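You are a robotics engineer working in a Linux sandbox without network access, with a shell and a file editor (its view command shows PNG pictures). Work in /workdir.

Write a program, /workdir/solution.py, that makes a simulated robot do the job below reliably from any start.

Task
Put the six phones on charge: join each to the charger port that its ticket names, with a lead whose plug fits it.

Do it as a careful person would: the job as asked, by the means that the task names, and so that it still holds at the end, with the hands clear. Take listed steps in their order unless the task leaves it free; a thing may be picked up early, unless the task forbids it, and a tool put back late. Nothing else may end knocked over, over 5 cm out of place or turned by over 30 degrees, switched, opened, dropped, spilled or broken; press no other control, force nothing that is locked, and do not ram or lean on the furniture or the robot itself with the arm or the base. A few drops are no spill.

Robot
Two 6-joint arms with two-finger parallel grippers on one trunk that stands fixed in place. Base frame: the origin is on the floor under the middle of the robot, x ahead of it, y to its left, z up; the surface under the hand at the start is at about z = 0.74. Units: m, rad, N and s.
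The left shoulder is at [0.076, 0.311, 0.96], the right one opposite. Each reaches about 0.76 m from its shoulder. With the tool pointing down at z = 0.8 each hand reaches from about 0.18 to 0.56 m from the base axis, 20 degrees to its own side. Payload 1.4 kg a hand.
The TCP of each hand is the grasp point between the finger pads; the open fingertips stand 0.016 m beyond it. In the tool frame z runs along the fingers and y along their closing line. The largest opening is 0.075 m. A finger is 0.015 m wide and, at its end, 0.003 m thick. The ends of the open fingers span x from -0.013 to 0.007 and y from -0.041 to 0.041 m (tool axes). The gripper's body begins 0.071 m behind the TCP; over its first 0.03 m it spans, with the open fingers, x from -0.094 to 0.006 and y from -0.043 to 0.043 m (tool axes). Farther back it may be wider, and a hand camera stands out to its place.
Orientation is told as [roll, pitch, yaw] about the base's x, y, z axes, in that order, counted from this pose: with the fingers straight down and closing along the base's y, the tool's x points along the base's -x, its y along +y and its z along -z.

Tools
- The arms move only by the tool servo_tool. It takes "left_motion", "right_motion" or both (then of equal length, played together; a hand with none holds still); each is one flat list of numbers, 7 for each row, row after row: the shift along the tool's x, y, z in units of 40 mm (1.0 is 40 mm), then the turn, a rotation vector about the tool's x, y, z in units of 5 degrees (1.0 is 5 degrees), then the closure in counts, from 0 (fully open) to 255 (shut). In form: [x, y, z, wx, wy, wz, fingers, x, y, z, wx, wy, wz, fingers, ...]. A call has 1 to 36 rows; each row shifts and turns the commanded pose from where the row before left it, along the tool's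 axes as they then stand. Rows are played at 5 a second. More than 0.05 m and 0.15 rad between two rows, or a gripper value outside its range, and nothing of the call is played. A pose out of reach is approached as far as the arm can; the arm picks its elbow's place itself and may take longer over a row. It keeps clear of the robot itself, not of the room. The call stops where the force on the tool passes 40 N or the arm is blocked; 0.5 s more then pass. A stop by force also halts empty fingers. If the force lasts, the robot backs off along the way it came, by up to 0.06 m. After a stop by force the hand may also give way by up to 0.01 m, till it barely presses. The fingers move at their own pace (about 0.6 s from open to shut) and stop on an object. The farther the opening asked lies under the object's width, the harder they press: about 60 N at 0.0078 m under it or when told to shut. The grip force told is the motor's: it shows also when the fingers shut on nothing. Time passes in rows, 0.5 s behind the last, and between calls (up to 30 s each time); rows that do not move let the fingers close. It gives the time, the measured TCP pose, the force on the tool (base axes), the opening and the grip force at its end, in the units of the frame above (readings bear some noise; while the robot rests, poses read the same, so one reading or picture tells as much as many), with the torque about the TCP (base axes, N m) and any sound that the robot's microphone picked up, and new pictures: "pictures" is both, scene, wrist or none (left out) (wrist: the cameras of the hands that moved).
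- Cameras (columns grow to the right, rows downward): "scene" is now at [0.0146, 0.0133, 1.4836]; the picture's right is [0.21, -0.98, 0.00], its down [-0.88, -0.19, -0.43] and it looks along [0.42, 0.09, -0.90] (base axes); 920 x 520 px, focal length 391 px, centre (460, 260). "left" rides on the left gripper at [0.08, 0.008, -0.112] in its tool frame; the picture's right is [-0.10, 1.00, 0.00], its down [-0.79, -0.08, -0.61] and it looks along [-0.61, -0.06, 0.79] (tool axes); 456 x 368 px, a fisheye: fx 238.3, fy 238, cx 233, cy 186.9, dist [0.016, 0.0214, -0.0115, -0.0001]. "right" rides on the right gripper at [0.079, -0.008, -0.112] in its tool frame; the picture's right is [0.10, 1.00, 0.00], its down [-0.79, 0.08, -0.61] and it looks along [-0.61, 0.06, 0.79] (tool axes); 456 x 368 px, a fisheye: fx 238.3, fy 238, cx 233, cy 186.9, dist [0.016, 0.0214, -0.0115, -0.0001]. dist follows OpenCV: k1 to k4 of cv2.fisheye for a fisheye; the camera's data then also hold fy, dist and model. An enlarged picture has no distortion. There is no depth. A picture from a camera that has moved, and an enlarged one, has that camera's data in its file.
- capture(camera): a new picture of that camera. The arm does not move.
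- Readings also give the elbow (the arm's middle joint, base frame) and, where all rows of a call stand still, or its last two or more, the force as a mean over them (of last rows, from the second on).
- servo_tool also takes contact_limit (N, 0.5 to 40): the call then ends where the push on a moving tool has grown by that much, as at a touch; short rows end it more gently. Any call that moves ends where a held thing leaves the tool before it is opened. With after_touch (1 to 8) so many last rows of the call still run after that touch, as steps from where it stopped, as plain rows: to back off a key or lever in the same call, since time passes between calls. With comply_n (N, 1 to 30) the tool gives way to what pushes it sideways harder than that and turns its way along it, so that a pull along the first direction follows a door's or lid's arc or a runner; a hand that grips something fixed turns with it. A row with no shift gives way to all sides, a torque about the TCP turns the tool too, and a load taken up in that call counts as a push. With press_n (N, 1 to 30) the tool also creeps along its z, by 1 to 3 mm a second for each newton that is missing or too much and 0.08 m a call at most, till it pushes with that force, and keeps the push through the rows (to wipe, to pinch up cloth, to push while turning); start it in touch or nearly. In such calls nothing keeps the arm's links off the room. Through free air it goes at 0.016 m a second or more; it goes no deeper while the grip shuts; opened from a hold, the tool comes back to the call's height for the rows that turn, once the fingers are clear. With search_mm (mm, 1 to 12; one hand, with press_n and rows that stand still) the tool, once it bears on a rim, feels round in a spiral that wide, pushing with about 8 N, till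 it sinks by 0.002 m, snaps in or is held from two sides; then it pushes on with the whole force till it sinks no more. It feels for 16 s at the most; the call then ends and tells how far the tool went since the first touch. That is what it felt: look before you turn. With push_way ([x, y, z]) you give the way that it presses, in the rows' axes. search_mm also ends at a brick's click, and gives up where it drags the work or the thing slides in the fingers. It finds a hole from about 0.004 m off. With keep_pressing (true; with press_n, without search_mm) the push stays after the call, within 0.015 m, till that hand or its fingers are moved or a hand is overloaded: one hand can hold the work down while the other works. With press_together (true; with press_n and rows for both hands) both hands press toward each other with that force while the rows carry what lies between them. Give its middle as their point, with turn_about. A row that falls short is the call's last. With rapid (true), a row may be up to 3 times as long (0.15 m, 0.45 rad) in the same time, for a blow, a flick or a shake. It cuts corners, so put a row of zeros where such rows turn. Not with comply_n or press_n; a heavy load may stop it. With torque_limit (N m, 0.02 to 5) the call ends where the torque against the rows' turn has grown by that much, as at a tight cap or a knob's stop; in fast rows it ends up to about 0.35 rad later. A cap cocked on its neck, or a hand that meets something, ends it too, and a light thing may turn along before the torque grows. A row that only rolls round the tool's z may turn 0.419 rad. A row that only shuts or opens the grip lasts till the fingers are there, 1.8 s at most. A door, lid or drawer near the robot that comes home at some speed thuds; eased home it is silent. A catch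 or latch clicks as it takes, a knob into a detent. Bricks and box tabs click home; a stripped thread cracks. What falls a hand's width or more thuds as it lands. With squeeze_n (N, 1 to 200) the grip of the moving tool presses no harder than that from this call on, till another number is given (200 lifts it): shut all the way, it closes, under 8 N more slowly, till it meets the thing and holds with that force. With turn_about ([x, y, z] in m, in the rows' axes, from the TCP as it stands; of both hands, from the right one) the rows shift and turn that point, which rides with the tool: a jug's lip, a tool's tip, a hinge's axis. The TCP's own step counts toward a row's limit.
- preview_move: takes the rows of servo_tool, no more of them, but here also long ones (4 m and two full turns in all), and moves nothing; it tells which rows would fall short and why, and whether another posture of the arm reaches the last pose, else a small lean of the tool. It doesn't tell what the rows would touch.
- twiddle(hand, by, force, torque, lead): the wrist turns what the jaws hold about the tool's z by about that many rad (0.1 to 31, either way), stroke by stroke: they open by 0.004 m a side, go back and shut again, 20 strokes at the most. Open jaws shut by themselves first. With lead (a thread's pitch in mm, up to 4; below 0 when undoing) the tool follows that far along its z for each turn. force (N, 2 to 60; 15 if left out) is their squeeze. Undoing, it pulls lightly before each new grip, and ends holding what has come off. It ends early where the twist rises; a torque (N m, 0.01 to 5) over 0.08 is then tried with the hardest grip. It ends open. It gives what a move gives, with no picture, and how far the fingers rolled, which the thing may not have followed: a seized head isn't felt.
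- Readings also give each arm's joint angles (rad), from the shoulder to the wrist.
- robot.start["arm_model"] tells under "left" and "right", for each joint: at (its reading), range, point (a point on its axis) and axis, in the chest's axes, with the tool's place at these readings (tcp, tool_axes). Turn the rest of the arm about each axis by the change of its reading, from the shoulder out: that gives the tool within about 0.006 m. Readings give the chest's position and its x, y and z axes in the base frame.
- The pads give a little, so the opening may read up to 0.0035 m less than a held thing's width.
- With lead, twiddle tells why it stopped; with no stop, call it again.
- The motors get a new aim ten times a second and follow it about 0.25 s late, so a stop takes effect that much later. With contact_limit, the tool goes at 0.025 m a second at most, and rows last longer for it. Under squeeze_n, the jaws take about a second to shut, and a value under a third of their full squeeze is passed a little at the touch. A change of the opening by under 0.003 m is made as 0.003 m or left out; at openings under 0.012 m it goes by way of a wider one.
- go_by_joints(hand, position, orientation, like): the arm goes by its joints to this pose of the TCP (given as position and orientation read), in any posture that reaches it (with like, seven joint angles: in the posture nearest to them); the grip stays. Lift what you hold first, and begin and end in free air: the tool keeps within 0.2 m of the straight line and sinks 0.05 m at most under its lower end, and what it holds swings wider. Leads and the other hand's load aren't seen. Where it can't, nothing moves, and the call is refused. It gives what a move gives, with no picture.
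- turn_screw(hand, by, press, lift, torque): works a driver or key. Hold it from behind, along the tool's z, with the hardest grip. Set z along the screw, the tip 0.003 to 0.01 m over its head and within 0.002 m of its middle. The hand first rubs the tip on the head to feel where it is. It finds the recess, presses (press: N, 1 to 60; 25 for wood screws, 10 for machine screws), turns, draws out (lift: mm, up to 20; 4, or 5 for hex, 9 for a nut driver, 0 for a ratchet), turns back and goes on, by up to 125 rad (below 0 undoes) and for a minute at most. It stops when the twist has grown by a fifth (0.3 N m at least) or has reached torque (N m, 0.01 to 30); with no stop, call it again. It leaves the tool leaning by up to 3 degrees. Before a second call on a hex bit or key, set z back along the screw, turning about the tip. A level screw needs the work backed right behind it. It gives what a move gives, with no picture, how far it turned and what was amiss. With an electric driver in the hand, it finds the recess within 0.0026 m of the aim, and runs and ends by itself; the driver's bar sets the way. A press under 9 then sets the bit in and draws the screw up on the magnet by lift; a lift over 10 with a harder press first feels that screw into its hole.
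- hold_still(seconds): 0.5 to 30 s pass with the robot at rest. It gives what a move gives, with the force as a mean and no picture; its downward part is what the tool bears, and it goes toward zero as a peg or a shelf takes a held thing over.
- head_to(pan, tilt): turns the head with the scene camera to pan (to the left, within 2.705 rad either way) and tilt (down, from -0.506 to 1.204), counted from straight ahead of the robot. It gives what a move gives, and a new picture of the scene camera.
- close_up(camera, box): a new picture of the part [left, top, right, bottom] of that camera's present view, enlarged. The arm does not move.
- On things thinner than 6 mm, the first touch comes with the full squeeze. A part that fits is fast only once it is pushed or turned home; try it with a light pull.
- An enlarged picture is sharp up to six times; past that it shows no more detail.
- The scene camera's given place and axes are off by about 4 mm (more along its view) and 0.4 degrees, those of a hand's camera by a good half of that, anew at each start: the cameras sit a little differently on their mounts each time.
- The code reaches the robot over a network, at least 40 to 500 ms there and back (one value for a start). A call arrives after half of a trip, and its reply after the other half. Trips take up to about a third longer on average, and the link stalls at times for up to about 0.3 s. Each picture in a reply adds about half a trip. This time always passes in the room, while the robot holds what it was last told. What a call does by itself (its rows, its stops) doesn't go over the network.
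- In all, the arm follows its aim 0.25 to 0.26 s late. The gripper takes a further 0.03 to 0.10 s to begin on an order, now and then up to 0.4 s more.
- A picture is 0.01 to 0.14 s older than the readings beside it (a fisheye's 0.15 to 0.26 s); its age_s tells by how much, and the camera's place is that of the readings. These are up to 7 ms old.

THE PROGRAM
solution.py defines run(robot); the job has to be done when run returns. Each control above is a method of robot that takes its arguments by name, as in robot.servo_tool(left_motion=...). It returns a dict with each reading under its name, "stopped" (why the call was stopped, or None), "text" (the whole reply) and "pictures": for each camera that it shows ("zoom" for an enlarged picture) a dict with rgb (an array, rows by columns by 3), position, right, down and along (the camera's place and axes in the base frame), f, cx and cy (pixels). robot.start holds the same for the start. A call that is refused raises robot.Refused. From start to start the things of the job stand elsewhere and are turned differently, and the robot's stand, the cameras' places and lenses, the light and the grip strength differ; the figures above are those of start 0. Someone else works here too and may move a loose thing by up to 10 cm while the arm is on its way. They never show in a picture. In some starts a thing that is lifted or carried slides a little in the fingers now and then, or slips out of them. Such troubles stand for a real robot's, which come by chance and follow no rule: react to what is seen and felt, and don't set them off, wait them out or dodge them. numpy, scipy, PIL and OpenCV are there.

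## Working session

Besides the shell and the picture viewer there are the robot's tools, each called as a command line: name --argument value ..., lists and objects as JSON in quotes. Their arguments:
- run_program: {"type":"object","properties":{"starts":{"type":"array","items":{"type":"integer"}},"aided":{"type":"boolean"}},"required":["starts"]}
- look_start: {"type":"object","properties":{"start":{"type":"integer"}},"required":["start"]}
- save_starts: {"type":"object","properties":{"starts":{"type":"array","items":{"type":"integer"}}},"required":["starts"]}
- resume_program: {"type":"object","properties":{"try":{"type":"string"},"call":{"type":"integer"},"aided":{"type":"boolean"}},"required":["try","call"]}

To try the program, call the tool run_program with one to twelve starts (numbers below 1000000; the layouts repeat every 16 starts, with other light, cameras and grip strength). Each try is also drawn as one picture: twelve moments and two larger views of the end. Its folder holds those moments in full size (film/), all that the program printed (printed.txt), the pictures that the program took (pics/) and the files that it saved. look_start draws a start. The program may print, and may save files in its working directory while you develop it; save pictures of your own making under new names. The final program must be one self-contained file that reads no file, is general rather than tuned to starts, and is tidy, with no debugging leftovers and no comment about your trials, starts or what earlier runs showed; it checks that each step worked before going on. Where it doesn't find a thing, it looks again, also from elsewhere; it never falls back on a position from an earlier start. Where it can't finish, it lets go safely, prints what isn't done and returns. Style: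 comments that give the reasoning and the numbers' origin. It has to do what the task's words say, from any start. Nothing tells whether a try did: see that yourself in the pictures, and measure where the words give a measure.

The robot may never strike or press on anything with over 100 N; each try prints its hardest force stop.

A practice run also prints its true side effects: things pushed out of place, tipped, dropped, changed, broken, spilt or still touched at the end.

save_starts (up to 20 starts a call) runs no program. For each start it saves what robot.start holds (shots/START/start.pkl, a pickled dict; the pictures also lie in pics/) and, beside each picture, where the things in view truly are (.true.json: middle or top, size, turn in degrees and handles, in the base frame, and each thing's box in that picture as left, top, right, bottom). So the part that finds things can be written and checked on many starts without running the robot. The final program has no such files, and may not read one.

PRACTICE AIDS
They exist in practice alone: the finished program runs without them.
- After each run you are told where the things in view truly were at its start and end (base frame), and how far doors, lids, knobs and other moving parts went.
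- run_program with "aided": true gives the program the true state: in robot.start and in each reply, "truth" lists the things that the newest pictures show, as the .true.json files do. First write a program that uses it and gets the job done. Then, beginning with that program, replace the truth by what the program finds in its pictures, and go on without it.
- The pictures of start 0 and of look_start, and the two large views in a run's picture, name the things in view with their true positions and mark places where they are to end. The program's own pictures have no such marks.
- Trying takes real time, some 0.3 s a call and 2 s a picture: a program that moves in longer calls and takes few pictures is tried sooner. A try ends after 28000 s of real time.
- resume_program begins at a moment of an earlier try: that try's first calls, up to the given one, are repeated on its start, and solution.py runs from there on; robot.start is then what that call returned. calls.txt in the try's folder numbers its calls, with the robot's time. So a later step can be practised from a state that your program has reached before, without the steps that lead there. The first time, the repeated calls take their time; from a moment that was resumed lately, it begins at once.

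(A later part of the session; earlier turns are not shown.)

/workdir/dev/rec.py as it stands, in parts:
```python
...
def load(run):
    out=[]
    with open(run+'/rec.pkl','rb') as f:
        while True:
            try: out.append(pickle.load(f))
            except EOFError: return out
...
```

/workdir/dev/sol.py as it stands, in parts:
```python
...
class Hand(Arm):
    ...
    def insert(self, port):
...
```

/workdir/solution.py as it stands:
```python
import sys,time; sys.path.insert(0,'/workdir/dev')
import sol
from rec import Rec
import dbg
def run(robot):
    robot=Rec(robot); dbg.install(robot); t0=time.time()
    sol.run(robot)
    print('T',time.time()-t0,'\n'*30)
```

```bash
cd /workdir; cat dev/rec.py dev/dbg.py dev/build.py dev/replay.py; grep -v '^$' runs/024_start3/printed.txt | cut -c1-200 | head -230
```

```text
"""Recorder / replayer of robot calls (development only)."""
import pickle, cv2, numpy as np
def pack(r):
    r=dict(r); ps={}
    for k,p in (r.get('pictures') or {}).items():
        p=dict(p); p['rgb']=cv2.imencode('.png',np.ascontiguousarray(p['rgb']),[cv2.IMWRITE_PNG_COMPRESSION,1])[1].tobytes(); ps[k]=p
    r['pictures']=ps; return r
def unpack(r):
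    r=dict(r); ps={}
    for k,p in r['pictures'].items():
        p=dict(p); p['rgb']=cv2.imdecode(np.frombuffer(p['rgb'],np.uint8),1); ps[k]=p
    r['pictures']=ps; return r
class Rec:
    def __init__(s,robot):
        s.robot=robot; s.start=robot.start; s.Refused=robot.Refused; s.f=open('rec.pkl','wb'); s.n=0; s.last=robot.start
        pickle.dump(('start',{},pack(robot.start)),s.f)
    def __getattr__(s,name):
        def call(**kw):
            r=getattr(s.robot,name)(**kw); s.n+=1; s.last=r
            pickle.dump((name,kw,pack(r)),s.f); s.f.flush(); return r
        return call
def load(run):
    out=[]
    with open(run+'/rec.pkl','rb') as f:
        while True:
            try: out.append(pickle.load(f))
            except EOFError: return out
class Replay:
    class Refused(Exception): pass
    def __init__(s,run): s.log=load(run); s.start=unpack(s.log[0][2]); s.n=0; s.last=s.start
    def __getattr__(s,name):
        def call(**kw):
            s.n+=1
            if s.n>=len(s.log): raise SystemExit('end of record')
            if s.log[s.n][0]!=name: raise SystemExit(f'diverged at {s.n}: {name} vs {s.log[s.n][0]}')
            s.last=unpack(s.log[s.n][2]); return s.last
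        return call
"""Overlays and logs (development only)."""
import sol, cv2, numpy as np, os
from sol import *
np.set_printoptions(precision=2,suppress=True,linewidth=200)
state=dict(robot=None,dir='ov',save=True,verbose=True)
def n(): return getattr(state['robot'],'n',0)
def dbg(*a): print(f'[{n()}]',*a)
def save(tag,im,flip):
    if not state['save']: return
    os.makedirs(state['dir'],exist_ok=True)
    im=im.clip(0,255).astype(np.uint8)
    if flip: im=im[::-1,::-1]
    k=0
    while os.path.exists(f"{state['dir']}/{n():04d}{'abcdefghijklmnopqrstuvwxyz'[k%26]*(1+k//26)}_{tag}.jpg"): k+=1
    cv2.imwrite(f"{state['dir']}/{n():04d}{'abcdefghijklmnopqrstuvwxyz'[k%26]*(1+k//26)}_{tag}.jpg",im[...,::-1],[cv2.IMWRITE_JPEG_QUALITY,93,cv2.IMWRITE_JPEG_SAMPLING_FACTOR,cv2.IMWRITE_JPEG_SAMPLING_FACTOR_444])
def dots(im,uv,col,r=1.0):
    for u,v in uv:
        if abs(u)<5000 and abs(v)<5000: cv2.circle(im,(int(round(u*8)),int(round(v*8))),int(r*8),col,-1,cv2.LINE_AA,3)
def show(tag,*a):
    if tag=='locate':
        arm,view,station,hidden,before,doubt,count,share=a
        tp=arm.pose[:3,3]; d=view.pose@inverse(before); S=np.c_[np.eye(3),np.cross(tp,np.eye(3))]
        if state['verbose']: dbg('locate',arm.side,'at',tp.round(0),'n',count,'share %.2f'%share,'d',carry(d,tp)-tp,as_six(d)[3:]/DEG,'sig',np.sqrt(np.diag(S@doubt@S.T)))
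        im=view.rgb.clip(0,255).astype(np.uint8); m=view.cover(arm.fingers()+list(hidden))
        cv2.drawContours(im,cv2.findContours(m,cv2.RETR_LIST,cv2.CHAIN_APPROX_NONE)[0],-1,(0,200,255),1)
        dots(im,view.project(station.edges()[:,:3]),(255,0,255)); save('loc',im,True)
    elif tag=='plug':
        view,pose,pts,agree=a
        if view.size[0]>500 and not state.get('scene'): return
        im=view.rgb.clip(0,255).astype(np.uint8); uv=view.project(carry(pose,pts))
        if len(pts): dots(im,uv[agree],(0,255,0),.7); dots(im,uv[~agree],(255,0,0),.7)
        save('plug',im,view.size[0]<500)
    elif tag=='image': save(a[0],a[1],False)
def install(robot,**kw):
    state.update(robot=robot,**kw); sol.DBG=dbg; sol.SHOW=show
import glob,sys
src=''.join(open(f).read() for f in sorted(glob.glob('/workdir/src/?_*.py')))
open('/workdir/dev/sol.py','w').write(src+'\n\nDBG = print\nSHOW = lambda *a, **k: None\n')
import sys,os,runpy,shutil; sys.path.insert(0,'/workdir/dev')
import rec,dbg
run=sys.argv[1]; R=rec.Replay(run); rec.Rec=lambda r:r
shutil.rmtree('/workdir/v/ov',ignore_errors=True); dbg.state['dir']='/workdir/v/ov'
runpy.run_path('/workdir/solution.py')['run'](R)
[9] locate left at [-98.  27.  74.] n 175 share 1.00 d [4.27 3.67 1.03] [ 3.55  0.29 -2.77] sig [13.26 14.41 14.1 ]
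[11] locate left at [-56.  -3.  56.] n 174 share 1.00 d [-1.96 -2.83 -0.28] [ 0.11  0.06 -0.35] sig [1.85 1.88 2.45]
[12] locate left at [-56.  -3.  56.] n 134 share 1.00 d [0.04 0.02 0.02] [-0.   -0.02 -0.  ] sig [0.21 0.18 0.22]
[12] tips left [-1.2   2.73 -1.2   1.24] mount [ 1.98  1.71 -1.9 ] [-0.    0.07  0.04]
[14] locate left at [-64. 246.  61.] n 103 share 1.00 d [-3.4  -3.59  0.64] [-0.45 -0.06 -0.27] sig [3.77 4.01 3.92]
[16] locate left at [-138.  203.   62.] n 249 share 1.00 d [1.52 2.07 0.46] [ 0.29 -0.21  0.3 ] sig [2.18 1.48 1.74]
[18] locate left at [-133.   62.   60.] n 118 share 1.00 d [0.97 0.84 0.39] [-0.19 -0.07  0.27] sig [1.39 1.56 1.19]
[18] mat [ 99.14  93.72 101.09]
[22] locate right at [-99. -29.  70.] n 167 share 0.96 d [ 1.76 -7.91 -4.26] [ 2.27  0.17 -3.51] sig [13.51 14.73 14.32]
[24] locate right at [-53.   3.  56.] n 184 share 1.00 d [-1.57  2.77 -0.43] [-0.04  0.05  0.18] sig [2.07 2.05 3.14]
[25] locate right at [-53.   3.  56.] n 133 share 1.00 d [0.02 0.04 0.04] [ 0.   -0.02  0.  ] sig [0.18 0.17 0.2 ]
[25] tips right [ 3.   -0.76  2.9  -0.1 ] mount [-0.99 -3.15  0.97] [ 0.08 -0.01 -0.  ]
[27] locate right at [ -57. -248.   68.] n 110 share 1.00 d [1.38 2.23 7.27] [ 0.43 -0.58 -0.01] sig [3.35 3.64 3.3 ]
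[29] locate right at [-138. -202.   62.] n 250 share 1.00 d [ 0.17 -2.42 -0.46] [-0.33  0.05 -0.23] sig [2.09 1.61 1.74]
[31] locate right at [-133.  -62.   58.] n 129 share 1.00 d [ 0.56 -1.61 -0.65] [ 0.04  0.11 -0.29] sig [1.43 1.64 1.23]
[31] mat [ 92.89  98.35 102.06]
[35] black [('pin', 1.44, [-43.0, 331.0], 1), ('wide', 1.42, [-47.0, 372.0], 2), ('small', 1.34, [-43.0, 330.0], 0), ('pin', 1.14, [-38.0, 331.0], 1), ('pin', 0.85, [-220.0, 365.0], -174)]
[35] white [('small', 1.49, [-66.0, -65.0], -16), ('wide', 1.47, [-47.0, -27.0], -18), ('pin', 0.93, [-67.0, -65.0], -28), ('small', 0.86, [-44.0, -27.0], -31), ('wide', 0.85, [-70.0, -66.0], -15)]
[35] teal [('wide', 1.49, [-76.0, 179.0], -23), ('small', 1.49, [-90.0, 140.0], -24), ('wide', 0.91, [-92.0, 143.0], -23), ('small', 0.89, [-73.0, 177.0], -23), ('pin', 0.8, [-90.0, 140.0], -35)]
[35] pink [('small', 1.5, [-104.0, 28.0], 14), ('wide', 1.5, [-117.0, 66.0], 13), ('small', 0.93, [-114.0, 69.0], 13), ('pin', 0.81, [-104.0, 28.0], 26), ('pin', 0.8, [-112.0, 28.0], -165)]
[35] brown [('pin', 1.5, [-173.0, -144.0], -31), ('wide', 1.49, [-153.0, -107.0], -29), ('pin', 0.78, [-149.0, -105.0], -29), ('small', 0.77, [-150.0, -109.0], -41), ('small', 0.76, [-172.0, -144.0], 
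[35] yellow [('wide', 1.49, [-137.0, -231.0], 33), ('small', 1.48, [-112.0, -265.0], 33), ('wide', 1.22, [-114.0, -266.0], 36), ('pin', 0.89, [-113.0, -263.0], 33), ('small', 0.84, [-133.0, -231.0], 3
[35] MOVE black pin plug [-43. 331.   4.] 1 phone 2 from the left ['left']
[37] locate left at [-62. 334.  53.] n 99 share 1.00 d [-0.49  0.49  0.26] [-0.12 -0.02 -0.05] sig [1.57 1.54 1.61]
[38] see black pin plug share 0.93 [-0.05  0.76 -0.29 -1.59 -0.68  1.03]
[40] see black pin plug share 0.93 [ 0.24 -1.36 -0.02 -0.54  0.36 -0.14]
[43] down [ 1.16  0.65  1.35 -0.04  0.07 -0.04] z -1.75001295229686
[44] grip 7.2
[45] in hand share 0.79 [ 0.94  0.08  0.19 -0.3  -0.38  0.2 ] sd [1.01 0.19 0.51 1.95 1.22 0.74]
[48] in hand share 0.97 [ 0.01  0.05  0.04 -0.11 -0.25  0.06] sd [1.   0.17 0.52 1.89 1.08 0.6 ]
[50] locate left at [-49. 252.  41.] n 105 share 1.00 d [-0.56 -0.73  0.03] [-0.09  0.07 -0.07] sig [1.3  1.14 1.18]
[52] locate left at [-39. 253.  39.] n 24 share 0.75 d [ 0.08 -0.6   0.08] [-0.08 -0.02 -0.06] sig [1.21 0.58 1.14]
[52] in hand share 0.64 [-0.01  0.03 -0.02 -0.06 -0.02  0.12] sd [1.02 0.18 0.53 1.89 1.05 0.56]
[52] before [-7.07  0.93 -3.83]
[54] scrub 2.5 -2.4 [1.75 0.7  0.3 ] [3.5 0.8 0. ]
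[55] scrub -2.5 -1.8 [ 1.26 -2.87  0.25] [ 3.5 -0.8 -0.4]
[56] scrub 2.5 -1.2 [1.57 1.84 0.51] [ 3.5   1.07 -0.71]
[57] scrub -2.5 -0.6 [ 1.17 -2.39  0.68] [ 3.5  -0.74 -0.97]
[58] scrub 2.5 0.0 [2.28 2.13 1.71] [ 3.5   1.17 -1.16]
[59] scrub -2.5 0.6 [ 2.01 -2.26  1.71] [ 3.5  -0.76 -1.42]
[60] scrub 2.5 1.2 [2.72 2.13 2.17] [ 3.5   1.22 -1.58]
[61] scrub -2.5 1.8 [ 3.08 -2.73  2.84] [ 3.5  -0.8  -1.73]
[62] scrub 2.5 2.4 [3.77 2.1  2.95] [ 3.5   1.28 -1.89]
[63] locate left at [-29. 254.  45.] n 0 share 0.00 d [ 0.  0. -0.] [0. 0. 0.] sig [1.21 1.13 1.13]
[64] pushed 21 [14.47 -2.41  3.18] False
[65] stopped: stopped in row 9 (left hand): the arm was blocked; the commanded pose is now the measured one
[65] pushed 26 [16.15  0.48  4.18] False
[65] RESULT black pin plug 0 [16.15  0.48  4.18] False
[66] locate left at [-17. 252.  45.] n 0 share 0.00 d [ 0.  0. -0.] [0. 0. 0.] sig [1.25 1.16 1.23]
[69] in hand share 0.61 [-0.01  0.04  0.06 -0.01 -0.22  0.06] sd [1.03 0.17 0.55 1.89 1.08 0.53]
[71] locate left at [-39. 251.  49.] n 94 share 0.98 d [-0.52 -0.71  0.31] [-0.14  0.08 -0.05] sig [1.22 1.12 1.13]
[73] locate left at [-29. 252.  49.] n 0 share 0.00 d [ 0.  0. -0.] [0. 0. 0.] sig [1.08 0.58 1.11]
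[73] in hand share 0.43 [ 0.06 -0.02  0.06  0.    0.11 -0.01] sd [1.06 0.17 0.58 1.9  1.14 0.55]
[73] before [3.33 0.01 7.1 ]
[75] scrub 3.0 -2.7 [13.98  4.01  6.32] [3.5 0.8 0. ]
[76] locate left at [-19. 256.  47.] n 0 share 0.00 d [ 0.  0. -0.] [0. 0. 0.] sig [1.21 1.06 1.19]
[77] pushed 22 [14.32  0.11  4.09] False
[78] stopped: stopped in row 9 (left hand): the arm was blocked; the commanded pose is now the measured one
[78] pushed 26 [15.91  2.27  5.05] False
[78] RESULT black pin plug 1 [15.91  2.27  5.05] False
[79] locate left at [-17. 254.  46.] n 0 share 0.00 d [ 0.  0. -0.] [0. 0. 0.] sig [1.22 1.11 1.21]
[82] in hand share 0.58 [-0.18 -0.   -0.04  0.04 -0.24 -0.03] sd [1.07 0.17 0.6  1.91 1.2  0.53]
[84] locate left at [-41. 251.  49.] n 92 share 0.97 d [-0.43 -0.86  0.15] [-0.09  0.07 -0.1 ] sig [1.2  1.09 1.11]
[86] locate left at [-30. 252.  49.] n 0 share 0.00 d [ 0.  0. -0.] [0. 0. 0.] sig [1.13 0.63 1.11]
[86] in hand share 0.50 [ 0.13 -0.02  0.07  0.01  0.09 -0.05] sd [1.09 0.18 0.61 1.92 1.25 0.54]
[86] before [ 2.65 -0.11  7.11]
[88] scrub 3.5 -3.0 [13.92  6.18  5.94] [3.5 0.8 0. ]
[89] locate left at [-19. 258.  47.] n 0 share 0.00 d [ 0.  0. -0.] [0. 0. 0.] sig [1.2  1.05 1.17]
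[90] pushed 23 [14.28  2.29  3.81] False
[91] stopped: stopped in row 9 (left hand): the arm was blocked; the commanded pose is now the measured one
[91] pushed 26 [16.23  3.43  5.54] False
[91] RESULT black pin plug 2 [16.23  3.43  5.54] False
[92] locate left at [-18. 255.  47.] n 0 share 0.00 d [ 0. -0. -0.] [0. 0. 0.] sig [1.21 1.09 1.19]
[95] in hand share 0.58 [-0.17 -0.   -0.03  0.01 -0.2  -0.05] sd [1.11 0.18 0.63 1.93 1.31 0.53]
[97] locate left at [-41. 251.  49.] n 89 share 0.97 d [-0.26 -0.49  0.17] [-0.01  0.04 -0.07] sig [1.18 1.08 1.09]
[99] locate left at [-31. 252.  49.] n 0 share 0.00 d [-0.  0.  0.] [0. 0. 0.] sig [1.12 0.53 1.09]
[99] in hand share 0.47 [ 0.12 -0.01  0.07  0.03  0.07 -0.05] sd [1.13 0.18 0.65 1.94 1.37 0.54]
[99] before [ 1.5  -0.38  6.9 ]
[101] scrub 4.0 -3.3 [18.05  6.47  7.78] [3.5 0.8 0. ]
[102] locate left at [-14. 258.  49.] n 0 share 0.00 d [0. 0. 0.] [0. 0. 0.] sig [1.19 1.03 1.18]
[103] pushed 24 [29.49 -0.43 12.62] False
[104] pushed 26 [29.45 -0.65 15.26] False
[104] RESULT black pin plug 3 [29.45 -0.65 15.26] False
[105] locate left at [ -8. 252.  53.] n 0 share 0.00 d [-0.  0. -0.] [0. 0. 0.] sig [1.19 1.13 1.21]
[106] SETBACK the black pin plug does not go into phone 2 from the left
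[113] black [('wide', 1.46, [-41.0, 386.0], 31), ('small', 0.81, [-38.0, 389.0], 19), ('pin', 0.78, [-87.0, 202.0], -67), ('pin', 0.74, [-69.0, 366.0], -145), ('small', 0.65, [-57.0, 373.0], -141)]
[113] white [('small', 1.49, [-66.0, -65.0], -16), ('wide', 1.47, [-47.0, -27.0], -19), ('pin', 1.08, [-67.0, -67.0], -15), ('small', 0.85, [-44.0, -28.0], -31), ('pin', 0.84, [-46.0, -31.0], -19)]
[113] teal [('wide', 1.49, [-76.0, 179.0], -23), ('small', 1.49, [-90.0, 140.0], -24), ('wide', 0.91, [-92.0, 143.0], -23), ('small', 0.85, [-74.0, 177.0], -23), ('pin', 0.79, [-90.0, 140.0], -35)]
[113] pink [('wide', 1.5, [-117.0, 66.0], 13), ('small', 1.5, [-104.0, 28.0], 14), ('small', 0.93, [-114.0, 69.0], 13), ('pin', 0.81, [-104.0, 28.0], 26), ('pin', 0.79, [-112.0, 28.0], -165)]
[113] brown [('pin', 1.5, [-173.0, -144.0], -31), ('wide', 1.49, [-153.0, -107.0], -29), ('pin', 0.79, [-149.0, -105.0], -29), ('small', 0.78, [-150.0, -109.0], -41), ('small', 0.76, [-172.0, -144.0],
[113] yellow [('wide', 1.49, [-137.0, -231.0], 33), ('small', 1.48, [-112.0, -265.0], 33), ('wide', 1.22, [-114.0, -266.0], 36), ('pin', 0.9, [-113.0, -263.0], 33), ('small', 0.85, [-136.0, -228.0], 3
[113] MOVE white small plug [-66. -65.   3.] -16 phone 4 from the left ['right']
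[115] locate right at [-76. -69.  44.] n 286 share 1.00 d [ 1.02 -1.2   0.41] [ 0.   -0.08 -0.09] sig [1.2  1.29 1.23]
[116] see white small plug share 1.00 [-1.99 -0.16  0.48 -1.06  1.54 -0.24]
[118] see white small plug share 1.00 [-0.29 -1.7  -0.04 -0.09  1.   -0.04]
[121] down [-2.82 -2.78  3.41  0.6   0.14  0.23] z -1.546012098096469
[122] grip 11.0
[123] in hand share 0.90 [ 2.85 -0.16  0.76 -0.22 -0.62  0.11] sd [1.05 0.2  0.48 1.52 0.95 0.66]
[126] in hand share 0.70 [-0.11 -0.04  0.09  0.07 -0.05 -0.11] sd [1.04 0.18 0.49 1.35 0.86 0.57]
[128] locate right at [ -35. -173.   34.] n 177 share 1.00 d [-0.12  1.53  1.19] [ 0.13 -0.08  0.25] sig [1.31 1.28 1.33]
[130] locate right at [ -25. -172.   31.] n 10 share 0.77 d [0.29 0.94 0.45] [ 0.13 -0.07  0.09] sig [1.13 0.85 1.24]
[130] in hand share 0.96 [-0.24 -0.05  0.16 -0.02 -0.49 -0.05] sd [1.02 0.17 0.48 1.16 0.8  0.5 ]
[130] before [ -3.32  -6.68 -11.82]
[132] scrub 2.5 -2.4 [ 5.26 -1.85 -0.95] [3.5 0.8 0. ]
[133] locate right at [ -16. -168.   41.] n 0 share 0.00 d [0. 0. 0.] [0. 0. 0.] sig [1.11 0.82 1.  ]
[134] pushed 21 [ 4.93 -4.01  0.61] False
[135] stopped: stopped in row 9 (right hand): the arm was blocked; the commanded pose is now the measured one
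[135] pushed 26 [ 6.98 -4.55  1.55] False
[135] RESULT white small plug 0 [ 6.98 -4.55  1.55] False
[136] locate right at [ -15. -170.   43.] n 0 share 0.00 d [ 0. -0. -0.] [0. 0. 0.] sig [1.16 1.04 1.17]
[139] in hand share 0.93 [-0.1  -0.02  0.07 -0.06  0.21 -0.07] sd [1.03 0.17 0.48 1.05 0.78 0.47]
[141] locate right at [ -37. -168.   41.] n 196 share 1.00 d [-0.24  0.93  0.52] [ 0.03 -0.01  0.08] sig [1.2  1.2  1.19]
[143] locate right at [ -23. -166.   40.] n 24 share 0.86 d [0.3  0.85 0.44] [ 0.06 -0.1   0.07] sig [1.11 0.91 1.2 ]
[143] in hand share 0.93 [-0.27 -0.05  0.06  0.   -0.23 -0.02] sd [1.02 0.16 0.48 0.97 0.77 0.44]
[143] before [-1.79 -0.72 -2.13]
[145] scrub 3.0 -2.7 [-1.72  1.89 -2.22] [3.5 0.8 0. ]
[146] scrub -3.0 -2.1 [-0.22 -2.35 -1.33] [ 3.5  -0.8  -0.07]
[147] scrub 3.0 -1.5 [-1.    1.81 -1.57] [ 3.5   0.97 -0.19]
[148] scrub -3.0 -0.9 [-0.17 -2.51 -1.34] [ 3.5  -0.9  -0.18]
[149] scrub 3.0 -0.3 [-1.24  1.64 -0.56] [ 3.5   1.15 -0.11]
[150] scrub -3.0 0.3 [-0.31 -3.39 -0.23] [ 3.5  -0.97 -0.07]
[151] scrub 3.0 0.9 [-1.37  1.34 -0.36] [3.5  1.35 0.01]
[152] scrub -3.0 1.5 [-0.18 -2.78  0.14] [ 3.5  -0.91  0.2 ]
[153] scrub 3.0 2.1 [-0.59  3.15  2.08] [3.5 1.6 0.4]
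[154] scrub -3.0 2.7 [ 0.28 -1.8   2.23] [ 3.5  -0.95  0.4 ]
[155] locate right at [ -20. -167.   44.] n 0 share 0.00 d [-0.  0.  0.] [0. 0. 0.] sig [1.16 1.21 1.2 ]
[156] pushed 22 [ 5.39 -0.66  0.25] False
[157] stopped: stopped in row 9 (right hand): the arm was blocked; the commanded pose is now the measured one
[157] pushed 26 [ 6.94 -1.69  2.95] False
[157] RESULT white small plug 1 [ 6.94 -1.69  2.95] False
[158] locate right at [ -15. -167.   44.] n 0 share 0.00 d [ 0.  0. -0.] [0. 0. 0.] sig [1.17 1.23 1.24]
[161] in hand share 0.91 [-0.17 -0.03  0.25  0.   -0.58 -0.02] sd [1.   0.17 0.49 0.98 0.83 0.43]
[163] locate right at [ -32. -163.   51.] n 179 share 0.97 d [-0.14  0.97  0.83] [ 0.06 -0.03  0.13] sig [1.15 1.18 1.18]
[165] locate right at [ -17. -164.   49.] n 0 share 0.00 d [ 0. -0.  0.] [0. 0. 0.] sig [1.09 0.97 1.2 ]
[165] in hand share 0.91 [-0.16 -0.04  0.28 -0.   -0.78 -0.02] sd [0.98 0.17 0.49 0.97 0.83 0.42]
[165] before [3.63 2.19 7.75]
[167] scrub 3.5 -3.0 [4.39 3.81 8.2 ] [3.5 0.8 0. ]
[168] scrub -3.5 -2.4 [4.66 0.96 7.66] [ 3.5  -0.8  -1.68]
[169] locate right at [ -16. -165.   49.] n 0 share 0.00 d [-0.  0.  0.] [0. 0. 0.] sig [1.14 1.16 1.22]
[170] pushed 23 [ 5.21 -0.35  0.88] False
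[171] stopped: stopped in row 9 (right hand): the arm was blocked; the commanded pose is now the measured one
[171] pushed 26 [ 6.6  -0.74  2.33] False
[171] RESULT white small plug 2 [ 6.6  -0.74  2.33] False
[172] locate right at [ -15. -166.   43.] n 0 share 0.00 d [-0.  0.  0.] [0. 0. 0.] sig [1.15 1.17 1.23]
[175] in hand share 0.88 [-0.17 -0.05  0.24  0.01 -0.67 -0.04] sd [0.95 0.16 0.49 0.93 0.82 0.41]
[177] locate right at [ -31. -163.   51.] n 178 share 0.98 d [-0.23  0.73  0.8 ] [ 0.1  -0.01  0.09] sig [1.14 1.17 1.17]
[179] locate right at [ -17. -167.   42.] n 0 share 0.00 d [-0.  0.  0.] [0. 0. 0.] sig [1.1  1.04 1.2 ]
[179] in hand share 0.92 [-0.19 -0.02  0.21  0.01 -0.43 -0.03] sd [0.93 0.16 0.49 0.9  0.8  0.41]
[179] before [ 3.04 -1.65  0.96]
[181] scrub 4.0 -3.3 [3.83 2.25 1.64] [3.5 0.8 0. ]
[182] scrub -4.0 -2.7 [ 4.55 -2.08  2.14] [ 3.5  -0.8  -0.74]
[183] locate right at [ -15. -168.   43.] n 0 share 0.00 d [ 0.  0. -0.] [0. 0. 0.] sig [1.15 1.17 1.22]
[184] pushed 24 [4.41 0.39 1.58] False
[185] stopped: stopped in row 9 (right hand): the arm was blocked; the commanded pose is now the measured one
[185] pushed 26 [ 6.82 -1.36  2.87] False
[185] RESULT white small plug 3 [ 6.82 -1.36  2.87] False
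[186] locate right at [ -14. -167.   44.] n 0 share 0.00 d [-0.  0.  0.] [0. 0. 0.] sig [1.15 1.19 1.23]
[187] SETBACK the white small plug does not go into phone 4 from the left
[194] black [('wide', 1.46, [-41.0, 386.0], 31), ('small', 0.83, [-38.0, 389.0], 19), ('pin', 0.77, [-87.0, 202.0], -67), ('pin', 0.72, [-72.0, 364.0], -144), ('small', 0.7, [-47.0, 382.0], -133)]
[194] white [('wide', 1.49, [-47.0, -25.0], -25), ('pin', 0.85, [-6.0, -169.0], 1), ('pin', 0.85, [-45.0, -30.0], -25), ('small', 0.84, [-43.0, -25.0], -29), ('pin', 0.77, [-53.0, -19.0], 162)]
[194] teal [('wide', 1.5, [-76.0, 179.0], -23), ('small', 1.48, [-90.0, 140.0], -24), ('wide', 0.91, [-92.0, 143.0], -23), ('small', 0.86, [-74.0, 177.0], -23), ('pin', 0.8, [-90.0, 140.0], -34)]
[194] pink [('small', 1.5, [-104.0, 26.0], 20), ('wide', 1.5, [-117.0, 66.0], 13), ('small', 0.93, [-114.0, 69.0], 13), ('wide', 0.87, [-108.0, 27.0], 20), ('pin', 0.8, [-104.0, 27.0], 33)]
[194] brown [('pin', 1.5, [-173.0, -144.0], -31), ('wide', 1.49, [-153.0, -107.0], -29), ('pin', 0.78, [-149.0, -105.0], -30), ('small', 0.76, [-172.0, -144.0], -19), ('small', 0.75, [-150.0, -109.0],
[194] yellow [('wide', 1.49, [-137.0, -231.0], 33), ('small', 1.48, [-112.0, -265.0], 33), ('wide', 1.22, [-114.0, -266.0], 36), ('pin', 0.89, [-113.0, -263.0], 33), ('small', 0.85, [-136.0, -228.0], 
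[194] MOVE white pin plug [  -6. -169.    4.] 1 phone 6 from the left ['right']
[196] locate right at [ -22. -171.   53.] n 176 share 0.89 d [ 0.61 -2.07  0.35] [-0.01 -0.   -0.21] sig [1.12 1.18 1.19]
[197] see white pin plug share 0.42 [ 6.59  6.77  1.85 -0.03  0.53  2.99]
[199] see white pin plug share 0.39 [ 1.65 -0.27  1.39  0.15  0.05 -0.39]
[199] SETBACK the white pin plug is not where it was seen
[203] black [('wide', 1.46, [-41.0, 386.0], 31), ('small', 0.83, [-38.0, 389.0], 19), ('pin', 0.76, [-87.0, 202.0], -67), ('pin', 0.73, [-72.0, 364.0], -144), ('small', 0.66, [-47.0, 382.0], -133)]
[203] white [('wide', 1.49, [-47.0, -25.0], -25), ('small', 0.96, [-43.0, -25.0], -26), ('pin', 0.85, [-45.0, -30.0], -25), ('pin', 0.8, [-6.0, -169.0], 1), ('pin', 0.77, [-53.0, -19.0], 162)]
[203] teal [('wide', 1.49, [-76.0, 179.0], -23), ('small', 1.49, [-90.0, 140.0], -24), ('wide', 0.92, [-92.0, 143.0], -23), ('small', 0.86, [-74.0, 177.0], -23), ('pin', 0.79, [-90.0, 140.0], -35)]
[203] pink [('small', 1.5, [-104.0, 26.0], 20), ('wide', 1.5, [-117.0, 66.0], 13), ('small', 0.93, [-114.0, 69.0], 13), ('wide', 0.87, [-108.0, 27.0], 20), ('pin', 0.79, [-104.0, 27.0], 33)]
[203] brown [('pin', 1.5, [-173.0, -144.0], -31), ('wide', 1.49, [-153.0, -107.0], -29), ('pin', 0.78, [-149.0, -105.0], -30), ('small', 0.77, [-172.0, -144.0], -19), ('small', 0.76, [-150.0, -109.0],
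[203] yellow [('wide', 1.49, [-137.0, -231.0], 33), ('small', 1.48, [-112.0, -265.0], 33), ('wide', 1.23, [-114.0, -266.0], 36), ('pin', 0.89, [-113.0, -263.0], 33), ('small', 0.85, [-136.0, -228.0], 
[203] MOVE teal small plug [-90. 140.   3.] -24 phone 3 from the left ['left']
[205] locate left at [-104.  152.   49.] n 130 share 0.66 d [ 0.88 -0.04  0.67] [-0.13 -0.04 -0.02] sig [1.3  1.09 1.11]
[206] see teal small plug share 1.00 [-1.54  0.62  0.3   0.13  0.06  0.82]
[208] see teal small plug share 1.00 [-0.89 -0.38 -0.36 -0.04  0.91 -0.13]
[211] down [ 2.    3.5   0.5  -0.15  0.7  -0.44] z -1.4649368410779253
[212] grip 11.0
[213] in hand share 0.92 [ 1.86 -0.04  0.57 -0.09 -0.58  0.01] sd [1.02 0.18 0.49 1.47 0.95 0.83]
[216] in hand share 0.98 [-0.1   0.01  0.1  -0.09 -0.55 -0.16] sd [1.02 0.17 0.5  1.22 0.84 0.68]
[218] locate left at [-41. 168.  36.] n 137 share 0.79 d [-0.06 -1.31 -0.35] [-0.07  0.02 -0.22] sig [1.17 1.09 1.1 ]
[220] locate left at [-33. 172.  34.] n 15 share 1.00 d [-0.18 -1.09 -0.05] [-0.09  0.01 -0.14] sig [1.13 0.93 1.09]
[220] in hand share 0.96 [-0.04 -0.    0.08 -0.04 -0.15 -0.06] sd [1.03 0.16 0.51 1.08 0.81 0.6 ]
[220] before [-7.15  5.87 -8.58]
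[222] scrub 2.5 -2.4 [ 2.2   6.27 -3.56] [3.5 0.8 0. ]
[223] scrub -2.5 -1.8 [ 5.99  0.1  -0.3 ] [ 3.5  -0.8   0.17]
[224] locate left at [-21. 166.  42.] n 0 share 0.00 d [ 0.  0. -0.] [0. 0. 0.] sig [1.13 1.07 1.09]
[225] pushed 21 [ 5.95  3.7  -4.43] False
[226] stopped: stopped in row 10 (left hand): the arm was blocked; the commanded pose is now the measured one
[226] pushed 26 [ 7.33  4.18 -2.7 ] False
[226] RESULT teal small plug 0 [ 7.33  4.18 -2.7 ] False
[227] locate left at [-20. 170.  39.] n 0 share 0.00 d [ 0. -0. -0.] [0. 0. 0.] sig [1.16 1.1  1.14]
[230] in hand share 0.66 [-0.07  0.01  0.03 -0.06 -0.14 -0.04] sd [1.04 0.16 0.52 1.04 0.83 0.56]
[232] locate left at [-36. 162.  45.] n 134 share 0.77 d [ 0.02 -1.46 -0.27] [-0.07 -0.02 -0.21] sig [1.14 1.1  1.1 ]
[234] locate left at [-31. 167.  41.] n 7 share 0.50 d [-2.1   0.45 -2.23] [ 0.11  0.45 -0.01] sig [1.08 0.89 1.07]
[234] in hand share 0.96 [-0.05 -0.01  0.07  0.02 -0.09 -0.04] sd [1.05 0.16 0.52 0.96 0.82 0.53]
[234] before [-5.11  1.21 -1.39]
[236] scrub 3.0 -2.7 [0.92 2.14 0.93] [3.5 0.8 0. ]
[237] scrub -3.0 -2.1 [ 0.02 -1.63  1.1 ] [ 3.5  -0.8  -0.55]
[238] scrub 3.0 -1.5 [1.29 2.39 1.66] [ 3.5   0.93 -1.02]
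[239] scrub -3.0 -0.9 [ 0.26 -1.74  0.75] [ 3.5  -1.01 -1.5 ]
[240] scrub 3.0 -0.3 [1.37 2.29 2.1 ] [ 3.5   1.02 -1.75]
[241] scrub -3.0 0.3 [-0.12 -2.06  1.18] [ 3.5  -1.2  -2.11]
[242] scrub 3.0 0.9 [1.39 2.34 2.15] [ 3.5   1.13 -2.24]
[243] scrub -3.0 1.5 [ 0.12 -2.17  1.5 ] [ 3.5  -1.34 -2.43]
[244] scrub 3.0 2.1 [0.87 2.52 2.19] [ 3.5   1.23 -2.42]
[245] scrub -3.0 2.7 [-0.32 -2.6   1.72] [ 3.5  -1.46 -2.44]
[246] locate left at [-27. 164.  45.] n 0 share 0.00 d [-0.  0.  0.] [0. 0. 0.] sig [1.14 1.11 1.12]
[247] pushed 22 [6.25 0.67 1.31] False
[248] stopped: stopped in row 9 (left hand): the arm was blocked; the commanded pose is now the measured one
[248] pushed 26 [7.45 0.8  2.96] False
[248] RESULT teal small plug 1 [7.45 0.8  2.96] False
[249] locate left at [-20. 167.  45.] n 0 share 0.00 d [0. 0. 0.] [0. 0. 0.] sig [1.14 1.12 1.14]
[252] in hand share 0.92 [-0.09  0.01  0.04 -0.05 -0.12 -0.03] sd [1.06 0.16 0.53 0.91 0.82 0.51]
[254] locate left at [-34. 165.  51.] n 132 share 0.73 d [ 0.4  -0.84  0.27] [-0.02 -0.1  -0.18] sig [1.12 1.09 1.1 ]
[256] locate left at [-26. 165.  50.] n 0 share 0.00 d [0. 0. 0.] [0. 0. 0.] sig [1.05 0.79 1.09]
[256] in hand share 0.98 [ 0.02  0.    0.12 -0.03 -0.22 -0.02] sd [1.07 0.16 0.54 0.87 0.83 0.5 ]
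[256] before [ 0.62 -0.52  8.25]
[258] scrub 3.5 -3.0 [6.14 1.56 0.78] [3.5 0.8 0. ]
[259] locate left at [-20. 168.  43.] n 0 share 0.00 d [ 0.  0. -0.] [0. 0. 0.] sig [1.13 0.99 1.14]
[260] pushed 23 [ 5.76 -1.44  1.13] False
[261] stopped: stopped in row 9 (left hand): the arm was blocked; the commanded pose is now the measured one
[261] pushed 26 [7.71 0.82 2.15] False
[261] RESULT teal small plug 2 [7.71 0.82 2.15] False
[262] locate left at [-20. 167.  44.] n 0 share 0.00 d [-0. -0.  0.] [0. 0. 0.] sig [1.14 1.07 1.14]
[265] in hand share 0.92 [ 0.06 -0.01  0.2  -0.   -0.52 -0.03] sd [1.08 0.16 0.55 0.86 0.85 0.5 ]
[267] locate left at [-37. 165.  52.] n 130 share 0.76 d [ 0.3  -0.89  0.14] [-0.   -0.11 -0.18] sig [1.12 1.08 1.08]
```

View /workdir/runs/024_start3/film.png

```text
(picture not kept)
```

```bash
cd /workdir; cat > dev/t12.py <<'E'
import sys; sys.path.insert(0,'dev')
from rec import load
import re
run=sys.argv[1]
L=load(run)
ev={}
for i,(n,kw,r) in enumerate(L):
    if r.get('heard'): ev.setdefault(i,[]).append('HEARD '+str(r['heard']))
for line in open(run+'/printed.txt'):
    m=re.match(r'\[(\d+)\] (MOVE|RESULT|SETBACK|before|pushed|grip|down)(.*)',line)
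    if m: ev.setdefault(int(m[1]),[]).append(m[2]+m[3][:90])
for i in sorted(ev):
    for e in ev[i]:
        if e.startswith(('RESULT','pushed 26')): continue
        print(i,e)
print(L[64][2]['text'])
E
python3 dev/t12.py runs/024_start3
```

```text
35 MOVE black pin plug [-43. 331.   4.] 1 phone 2 from the left ['left']
43 down [ 1.16  0.65  1.35 -0.04  0.07 -0.04] z -1.75001295229686
44 grip 7.2
52 before [-7.07  0.93 -3.83]
64 HEARD snap
64 pushed 21 [14.47 -2.41  3.18] False
73 before [3.33 0.01 7.1 ]
77 pushed 22 [14.32  0.11  4.09] False
86 before [ 2.65 -0.11  7.11]
90 pushed 23 [14.28  2.29  3.81] False
99 before [ 1.5  -0.38  6.9 ]
103 pushed 24 [29.49 -0.43 12.62] False
106 SETBACK the black pin plug does not go into phone 2 from the left
113 MOVE white small plug [-66. -65.   3.] -16 phone 4 from the left ['right']
121 down [-2.82 -2.78  3.41  0.6   0.14  0.23] z -1.546012098096469
122 grip 11.0
130 before [ -3.32  -6.68 -11.82]
134 pushed 21 [ 4.93 -4.01  0.61] False
143 before [-1.79 -0.72 -2.13]
156 HEARD snap
156 pushed 22 [ 5.39 -0.66  0.25] False
165 before [3.63 2.19 7.75]
170 pushed 23 [ 5.21 -0.35  0.88] False
179 before [ 3.04 -1.65  0.96]
184 pushed 24 [4.41 0.39 1.58] False
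187 SETBACK the white small plug does not go into phone 4 from the left
194 MOVE white pin plug [  -6. -169.    4.] 1 phone 6 from the left ['right']
199 SETBACK the white pin plug is not where it was seen
203 MOVE teal small plug [-90. 140.   3.] -24 phone 3 from the left ['left']
211 down [ 2.    3.5   0.5  -0.15  0.7  -0.44] z -1.4649368410779253
212 grip 11.0
220 before [-7.15  5.87 -8.58]
225 pushed 21 [ 5.95  3.7  -4.43] False
234 before [-5.11  1.21 -1.39]
247 HEARD snap
247 pushed 22 [6.25 0.67 1.31] False
256 before [ 0.62 -0.52  8.25]
260 pushed 23 [ 5.76 -1.44  1.13] False
269 before [ 0.23 -0.22  8.53]
273 pushed 24 [ 5.89 -1.58  1.14] False
276 SETBACK the teal small plug does not go into phone 3 from the left
283 MOVE yellow small plug [-112. -265.    4.] 33 phone 5 from the left ['right']
291 down [ -4.03 -10.07  -3.14   0.8   -0.33   0.45] z 4.754087205422991
292 grip 0.0
293 SETBACK the fingers closed on something else than the yellow small plug
297 MOVE pink wide plug [-117.   66.    5.] 13 charger port 6 ['right', 'left']
305 down [ 1.   -0.42  0.7  -0.03  0.14  0.03] z -1.115675317840612
306 grip 14.8
314 before [-5.45 -0.99 -4.09]
326 HEARD snap
326 pushed 21 [10.01 -1.67 -0.08] False
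330 HEARD pop
335 before [-6.23 -0.56 -3.27]
348 HEARD snap
348 pushed 22 [8.8  0.01 1.26] False
352 HEARD pop
357 before [-5.62 -1.39 -2.94]
371 HEARD snap
371 pushed 23 [ 9.74 -1.43  1.41] False
375 HEARD pop
380 before [-5.79 -1.08 -4.35]
395 HEARD snap
395 pushed 24 [ 8.45  0.37 -0.49] False
398 SETBACK the pink wide plug does not go into charger port 6
405 MOVE white pin plug [ -19. -169.    4.] -5 phone 6 from the left ['right']
408 SETBACK the white pin plug is not where it was seen
412 MOVE pink small plug [-71.  21.   4.] 52 phone 3 from the left ['left']
420 down [2.27 0.78 1.27 0.03 0.17 0.04] z -2.2445161864806416
421 grip 11.0
429 before [-17.79  -2.31  -3.37]
441 pushed 21 [ 0.5  -0.68  4.41] False
449 before [-18.27  -0.8   -4.06]
462 pushed 22 [0.68 0.26 4.68] False
470 before [-18.3   -1.73  -4.49]
484 pushed 23 [0.2  0.17 4.2 ] False
492 before [-18.15  -2.54  -5.09]
507 pushed 24 [ 0.92 -1.7   4.39] False
509 SETBACK the pink small plug does not go into phone 3 from the left
516 MOVE pink small plug [-34. 183.   5.] 41 phone 1 from the left ['left']
523 HEARD pop
524 down [-0.21 -1.22 -1.88  0.2  -0.19  0.19] z 1.740249623625207
525 grip 11.0
533 before [-6.12 -2.87 -2.98]
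545 pushed 21 [-5.46 -4.28 -4.33] False
553 before [-7.72 -2.29 -4.2 ]
566 pushed 22 [ 1.76  0.7  -1.88] False
574 before [-8.8  -0.79 -4.  ]
588 pushed 23 [ 1.84 -1.34 -2.19] False
596 before [-7.95 -1.07 -4.4 ]
611 pushed 24 [ 1.67 -0.11 -2.24] False
613 SETBACK the pink small plug does not go into phone 1 from the left
620 MOVE brown wide plug [-28.   9.   4.] -78 charger port 3 ['left']
628 down [-2.46  0.57 -4.65 -0.15  0.13  0.07] z 5.245543523815549
629 grip 0.0
630 SETBACK the fingers closed on something else than the brown wide plug
634 MOVE black pin plug [-44. 322.   4.] -158 phone 2 from the left []
634 SETBACK no hand reaches
637 MOVE pink small plug [-30. 333.   4.] 18 phone 1 from the left ['left']
645 down [ 1.57  0.42  1.38 -0.04  0.07  0.13] z -1.9808529568419715
646 grip 11.4
654 before [-10.42  -2.71  -6.42]
666 pushed 21 [ 2.89 -1.88 -1.17] False
674 before [-8.69 -2.02 -5.54]
687 pushed 22 [ 2.96  0.7  -0.93] False
695 before [-10.73  -1.7   -5.27]
709 pushed 23 [ 3.63 -1.78 -0.62] False
717 before [-4.08  1.45 -1.02]
732 pushed 24 [ 3.69  0.04 -0.03] False
734 SETBACK the pink small plug does not go into phone 1 from the left
741 MOVE white small plug [-7. 10.  4.] -90 phone 4 from the left []
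741 SETBACK no hand reaches
744 MOVE yellow wide plug [-137. -231.    5.] 33 charger port 5 ['right']
752 down [ 3.77  0.46 -0.37 -0.16  0.63  0.16] z -1.5969358831003788
753 grip 14.8
761 before [-6.65 -0.47 -3.57]
773 HEARD snap
773 pushed 21 [ 9.56 -1.27 -0.66] False
777 HEARD pop
782 before [-4.04  0.18 -2.89]
795 HEARD snap
795 pushed 22 [ 9.66 -0.79 -0.06] False
799 HEARD pop
804 before [-5.93 -0.49 -4.06]
818 HEARD snap
818 pushed 23 [ 9.48 -1.17 -0.91] False
822 HEARD pop
827 before [-3.92 -0.7  -3.75]
842 pushed 24 [-0.38 -4.98 -2.14] False
844 SETBACK the yellow wide plug does not go into charger port 5
851 MOVE yellow small plug [ -89. -260.    3.] -42 phone 5 from the left ['right']
859 down [ 0.95  0.97  1.31 -0.23 -0.02  0.08] z -1.6092663239450928
860 grip 11.0
868 before [-4.02 -0.06 -2.74]
880 HEARD snap
880 pushed 21 [ 5.8  -0.73  0.79] False
889 before [1.95 1.13 7.59]
893 pushed 22 [6.53 0.9  3.35] False
902 before [0.69 0.02 7.51]
906 pushed 23 [6.75 2.55 3.31] False
915 before [ 4.29 -0.55  4.26]
919 pushed 24 [8.21 7.56 5.29] False
922 SETBACK the yellow small plug does not go into phone 5 from the left
929 MOVE pink wide plug [  0. -86.   5.] -3 charger port 2 ['left']
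929 SETBACK out of reach
932 MOVE white pin plug [-9. 10.  4.] -90 phone 2 from the left ['left']
935 SETBACK the white pin plug is not where it was seen
939 MOVE pink small plug [-36. 331.   4.] 4 phone 1 from the left ['left']
947 down [ 1.49 -0.24  1.17 -0.02  0.04  0.09] z -1.7556667182811267
948 grip 11.4
956 before [-10.65  -3.11  -5.79]
968 pushed 21 [ 2.7  -1.66 -0.52] False
976 before [-10.25  -1.73  -5.52]
989 pushed 22 [ 2.45  1.12 -0.49] False
997 before [-9.18 -2.22 -5.74]
1011 pushed 23 [ 2.29 -1.92 -1.16] False
1019 before [-6.97 -0.54 -3.09]
1034 pushed 24 [ 1.45 -0.74 -0.53] False
1036 SETBACK the pink small plug does not go into phone 1 from the left
time: 97.1
left_position: [0.5214, 0.2701, 0.7893]
left_orientation: [-0.049, -0.511, 0.066]
left_force: [-4.7, 0.7, 0.4]
left_ft_torque: [0.03, 0.0, -0.03]
left_grip_width: 0.0072
left_grasp_force: 50.2
left_joint angles: [0.059, 0.649, 0.0, 1.799, 0.18, 1.583, 0.108]
left_elbow: [0.2389, 0.2889, 1.1701]
right_position: [0.2519, -0.503, 0.9983]
right_orientation: [-0.01, 0.005, -0.01]
right_force: [1.4, -0.9, 0.6]
right_ft_torque: [-0.07, 0.0, -0.02]
right_grip_width: 0.0749
right_grasp_force: 0.1
right_joint angles: [-0.707, 0.148, 0.0, 1.593, 1.396, 1.581, -0.695]
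right_elbow: [0.1049, -0.338, 1.2212]
left joints allow a turn about the tool's z of: [2.269, -1.92]
chest position: [-0.0001, -0.0001, 0.9598]
chest axes: [[1.0, 0.0, 0.0], [0.0, 1.0, 0.0], [0.0, 0.0, 1.0]]
head pan, tilt: [0.0, 0.951]
heard: snap
```

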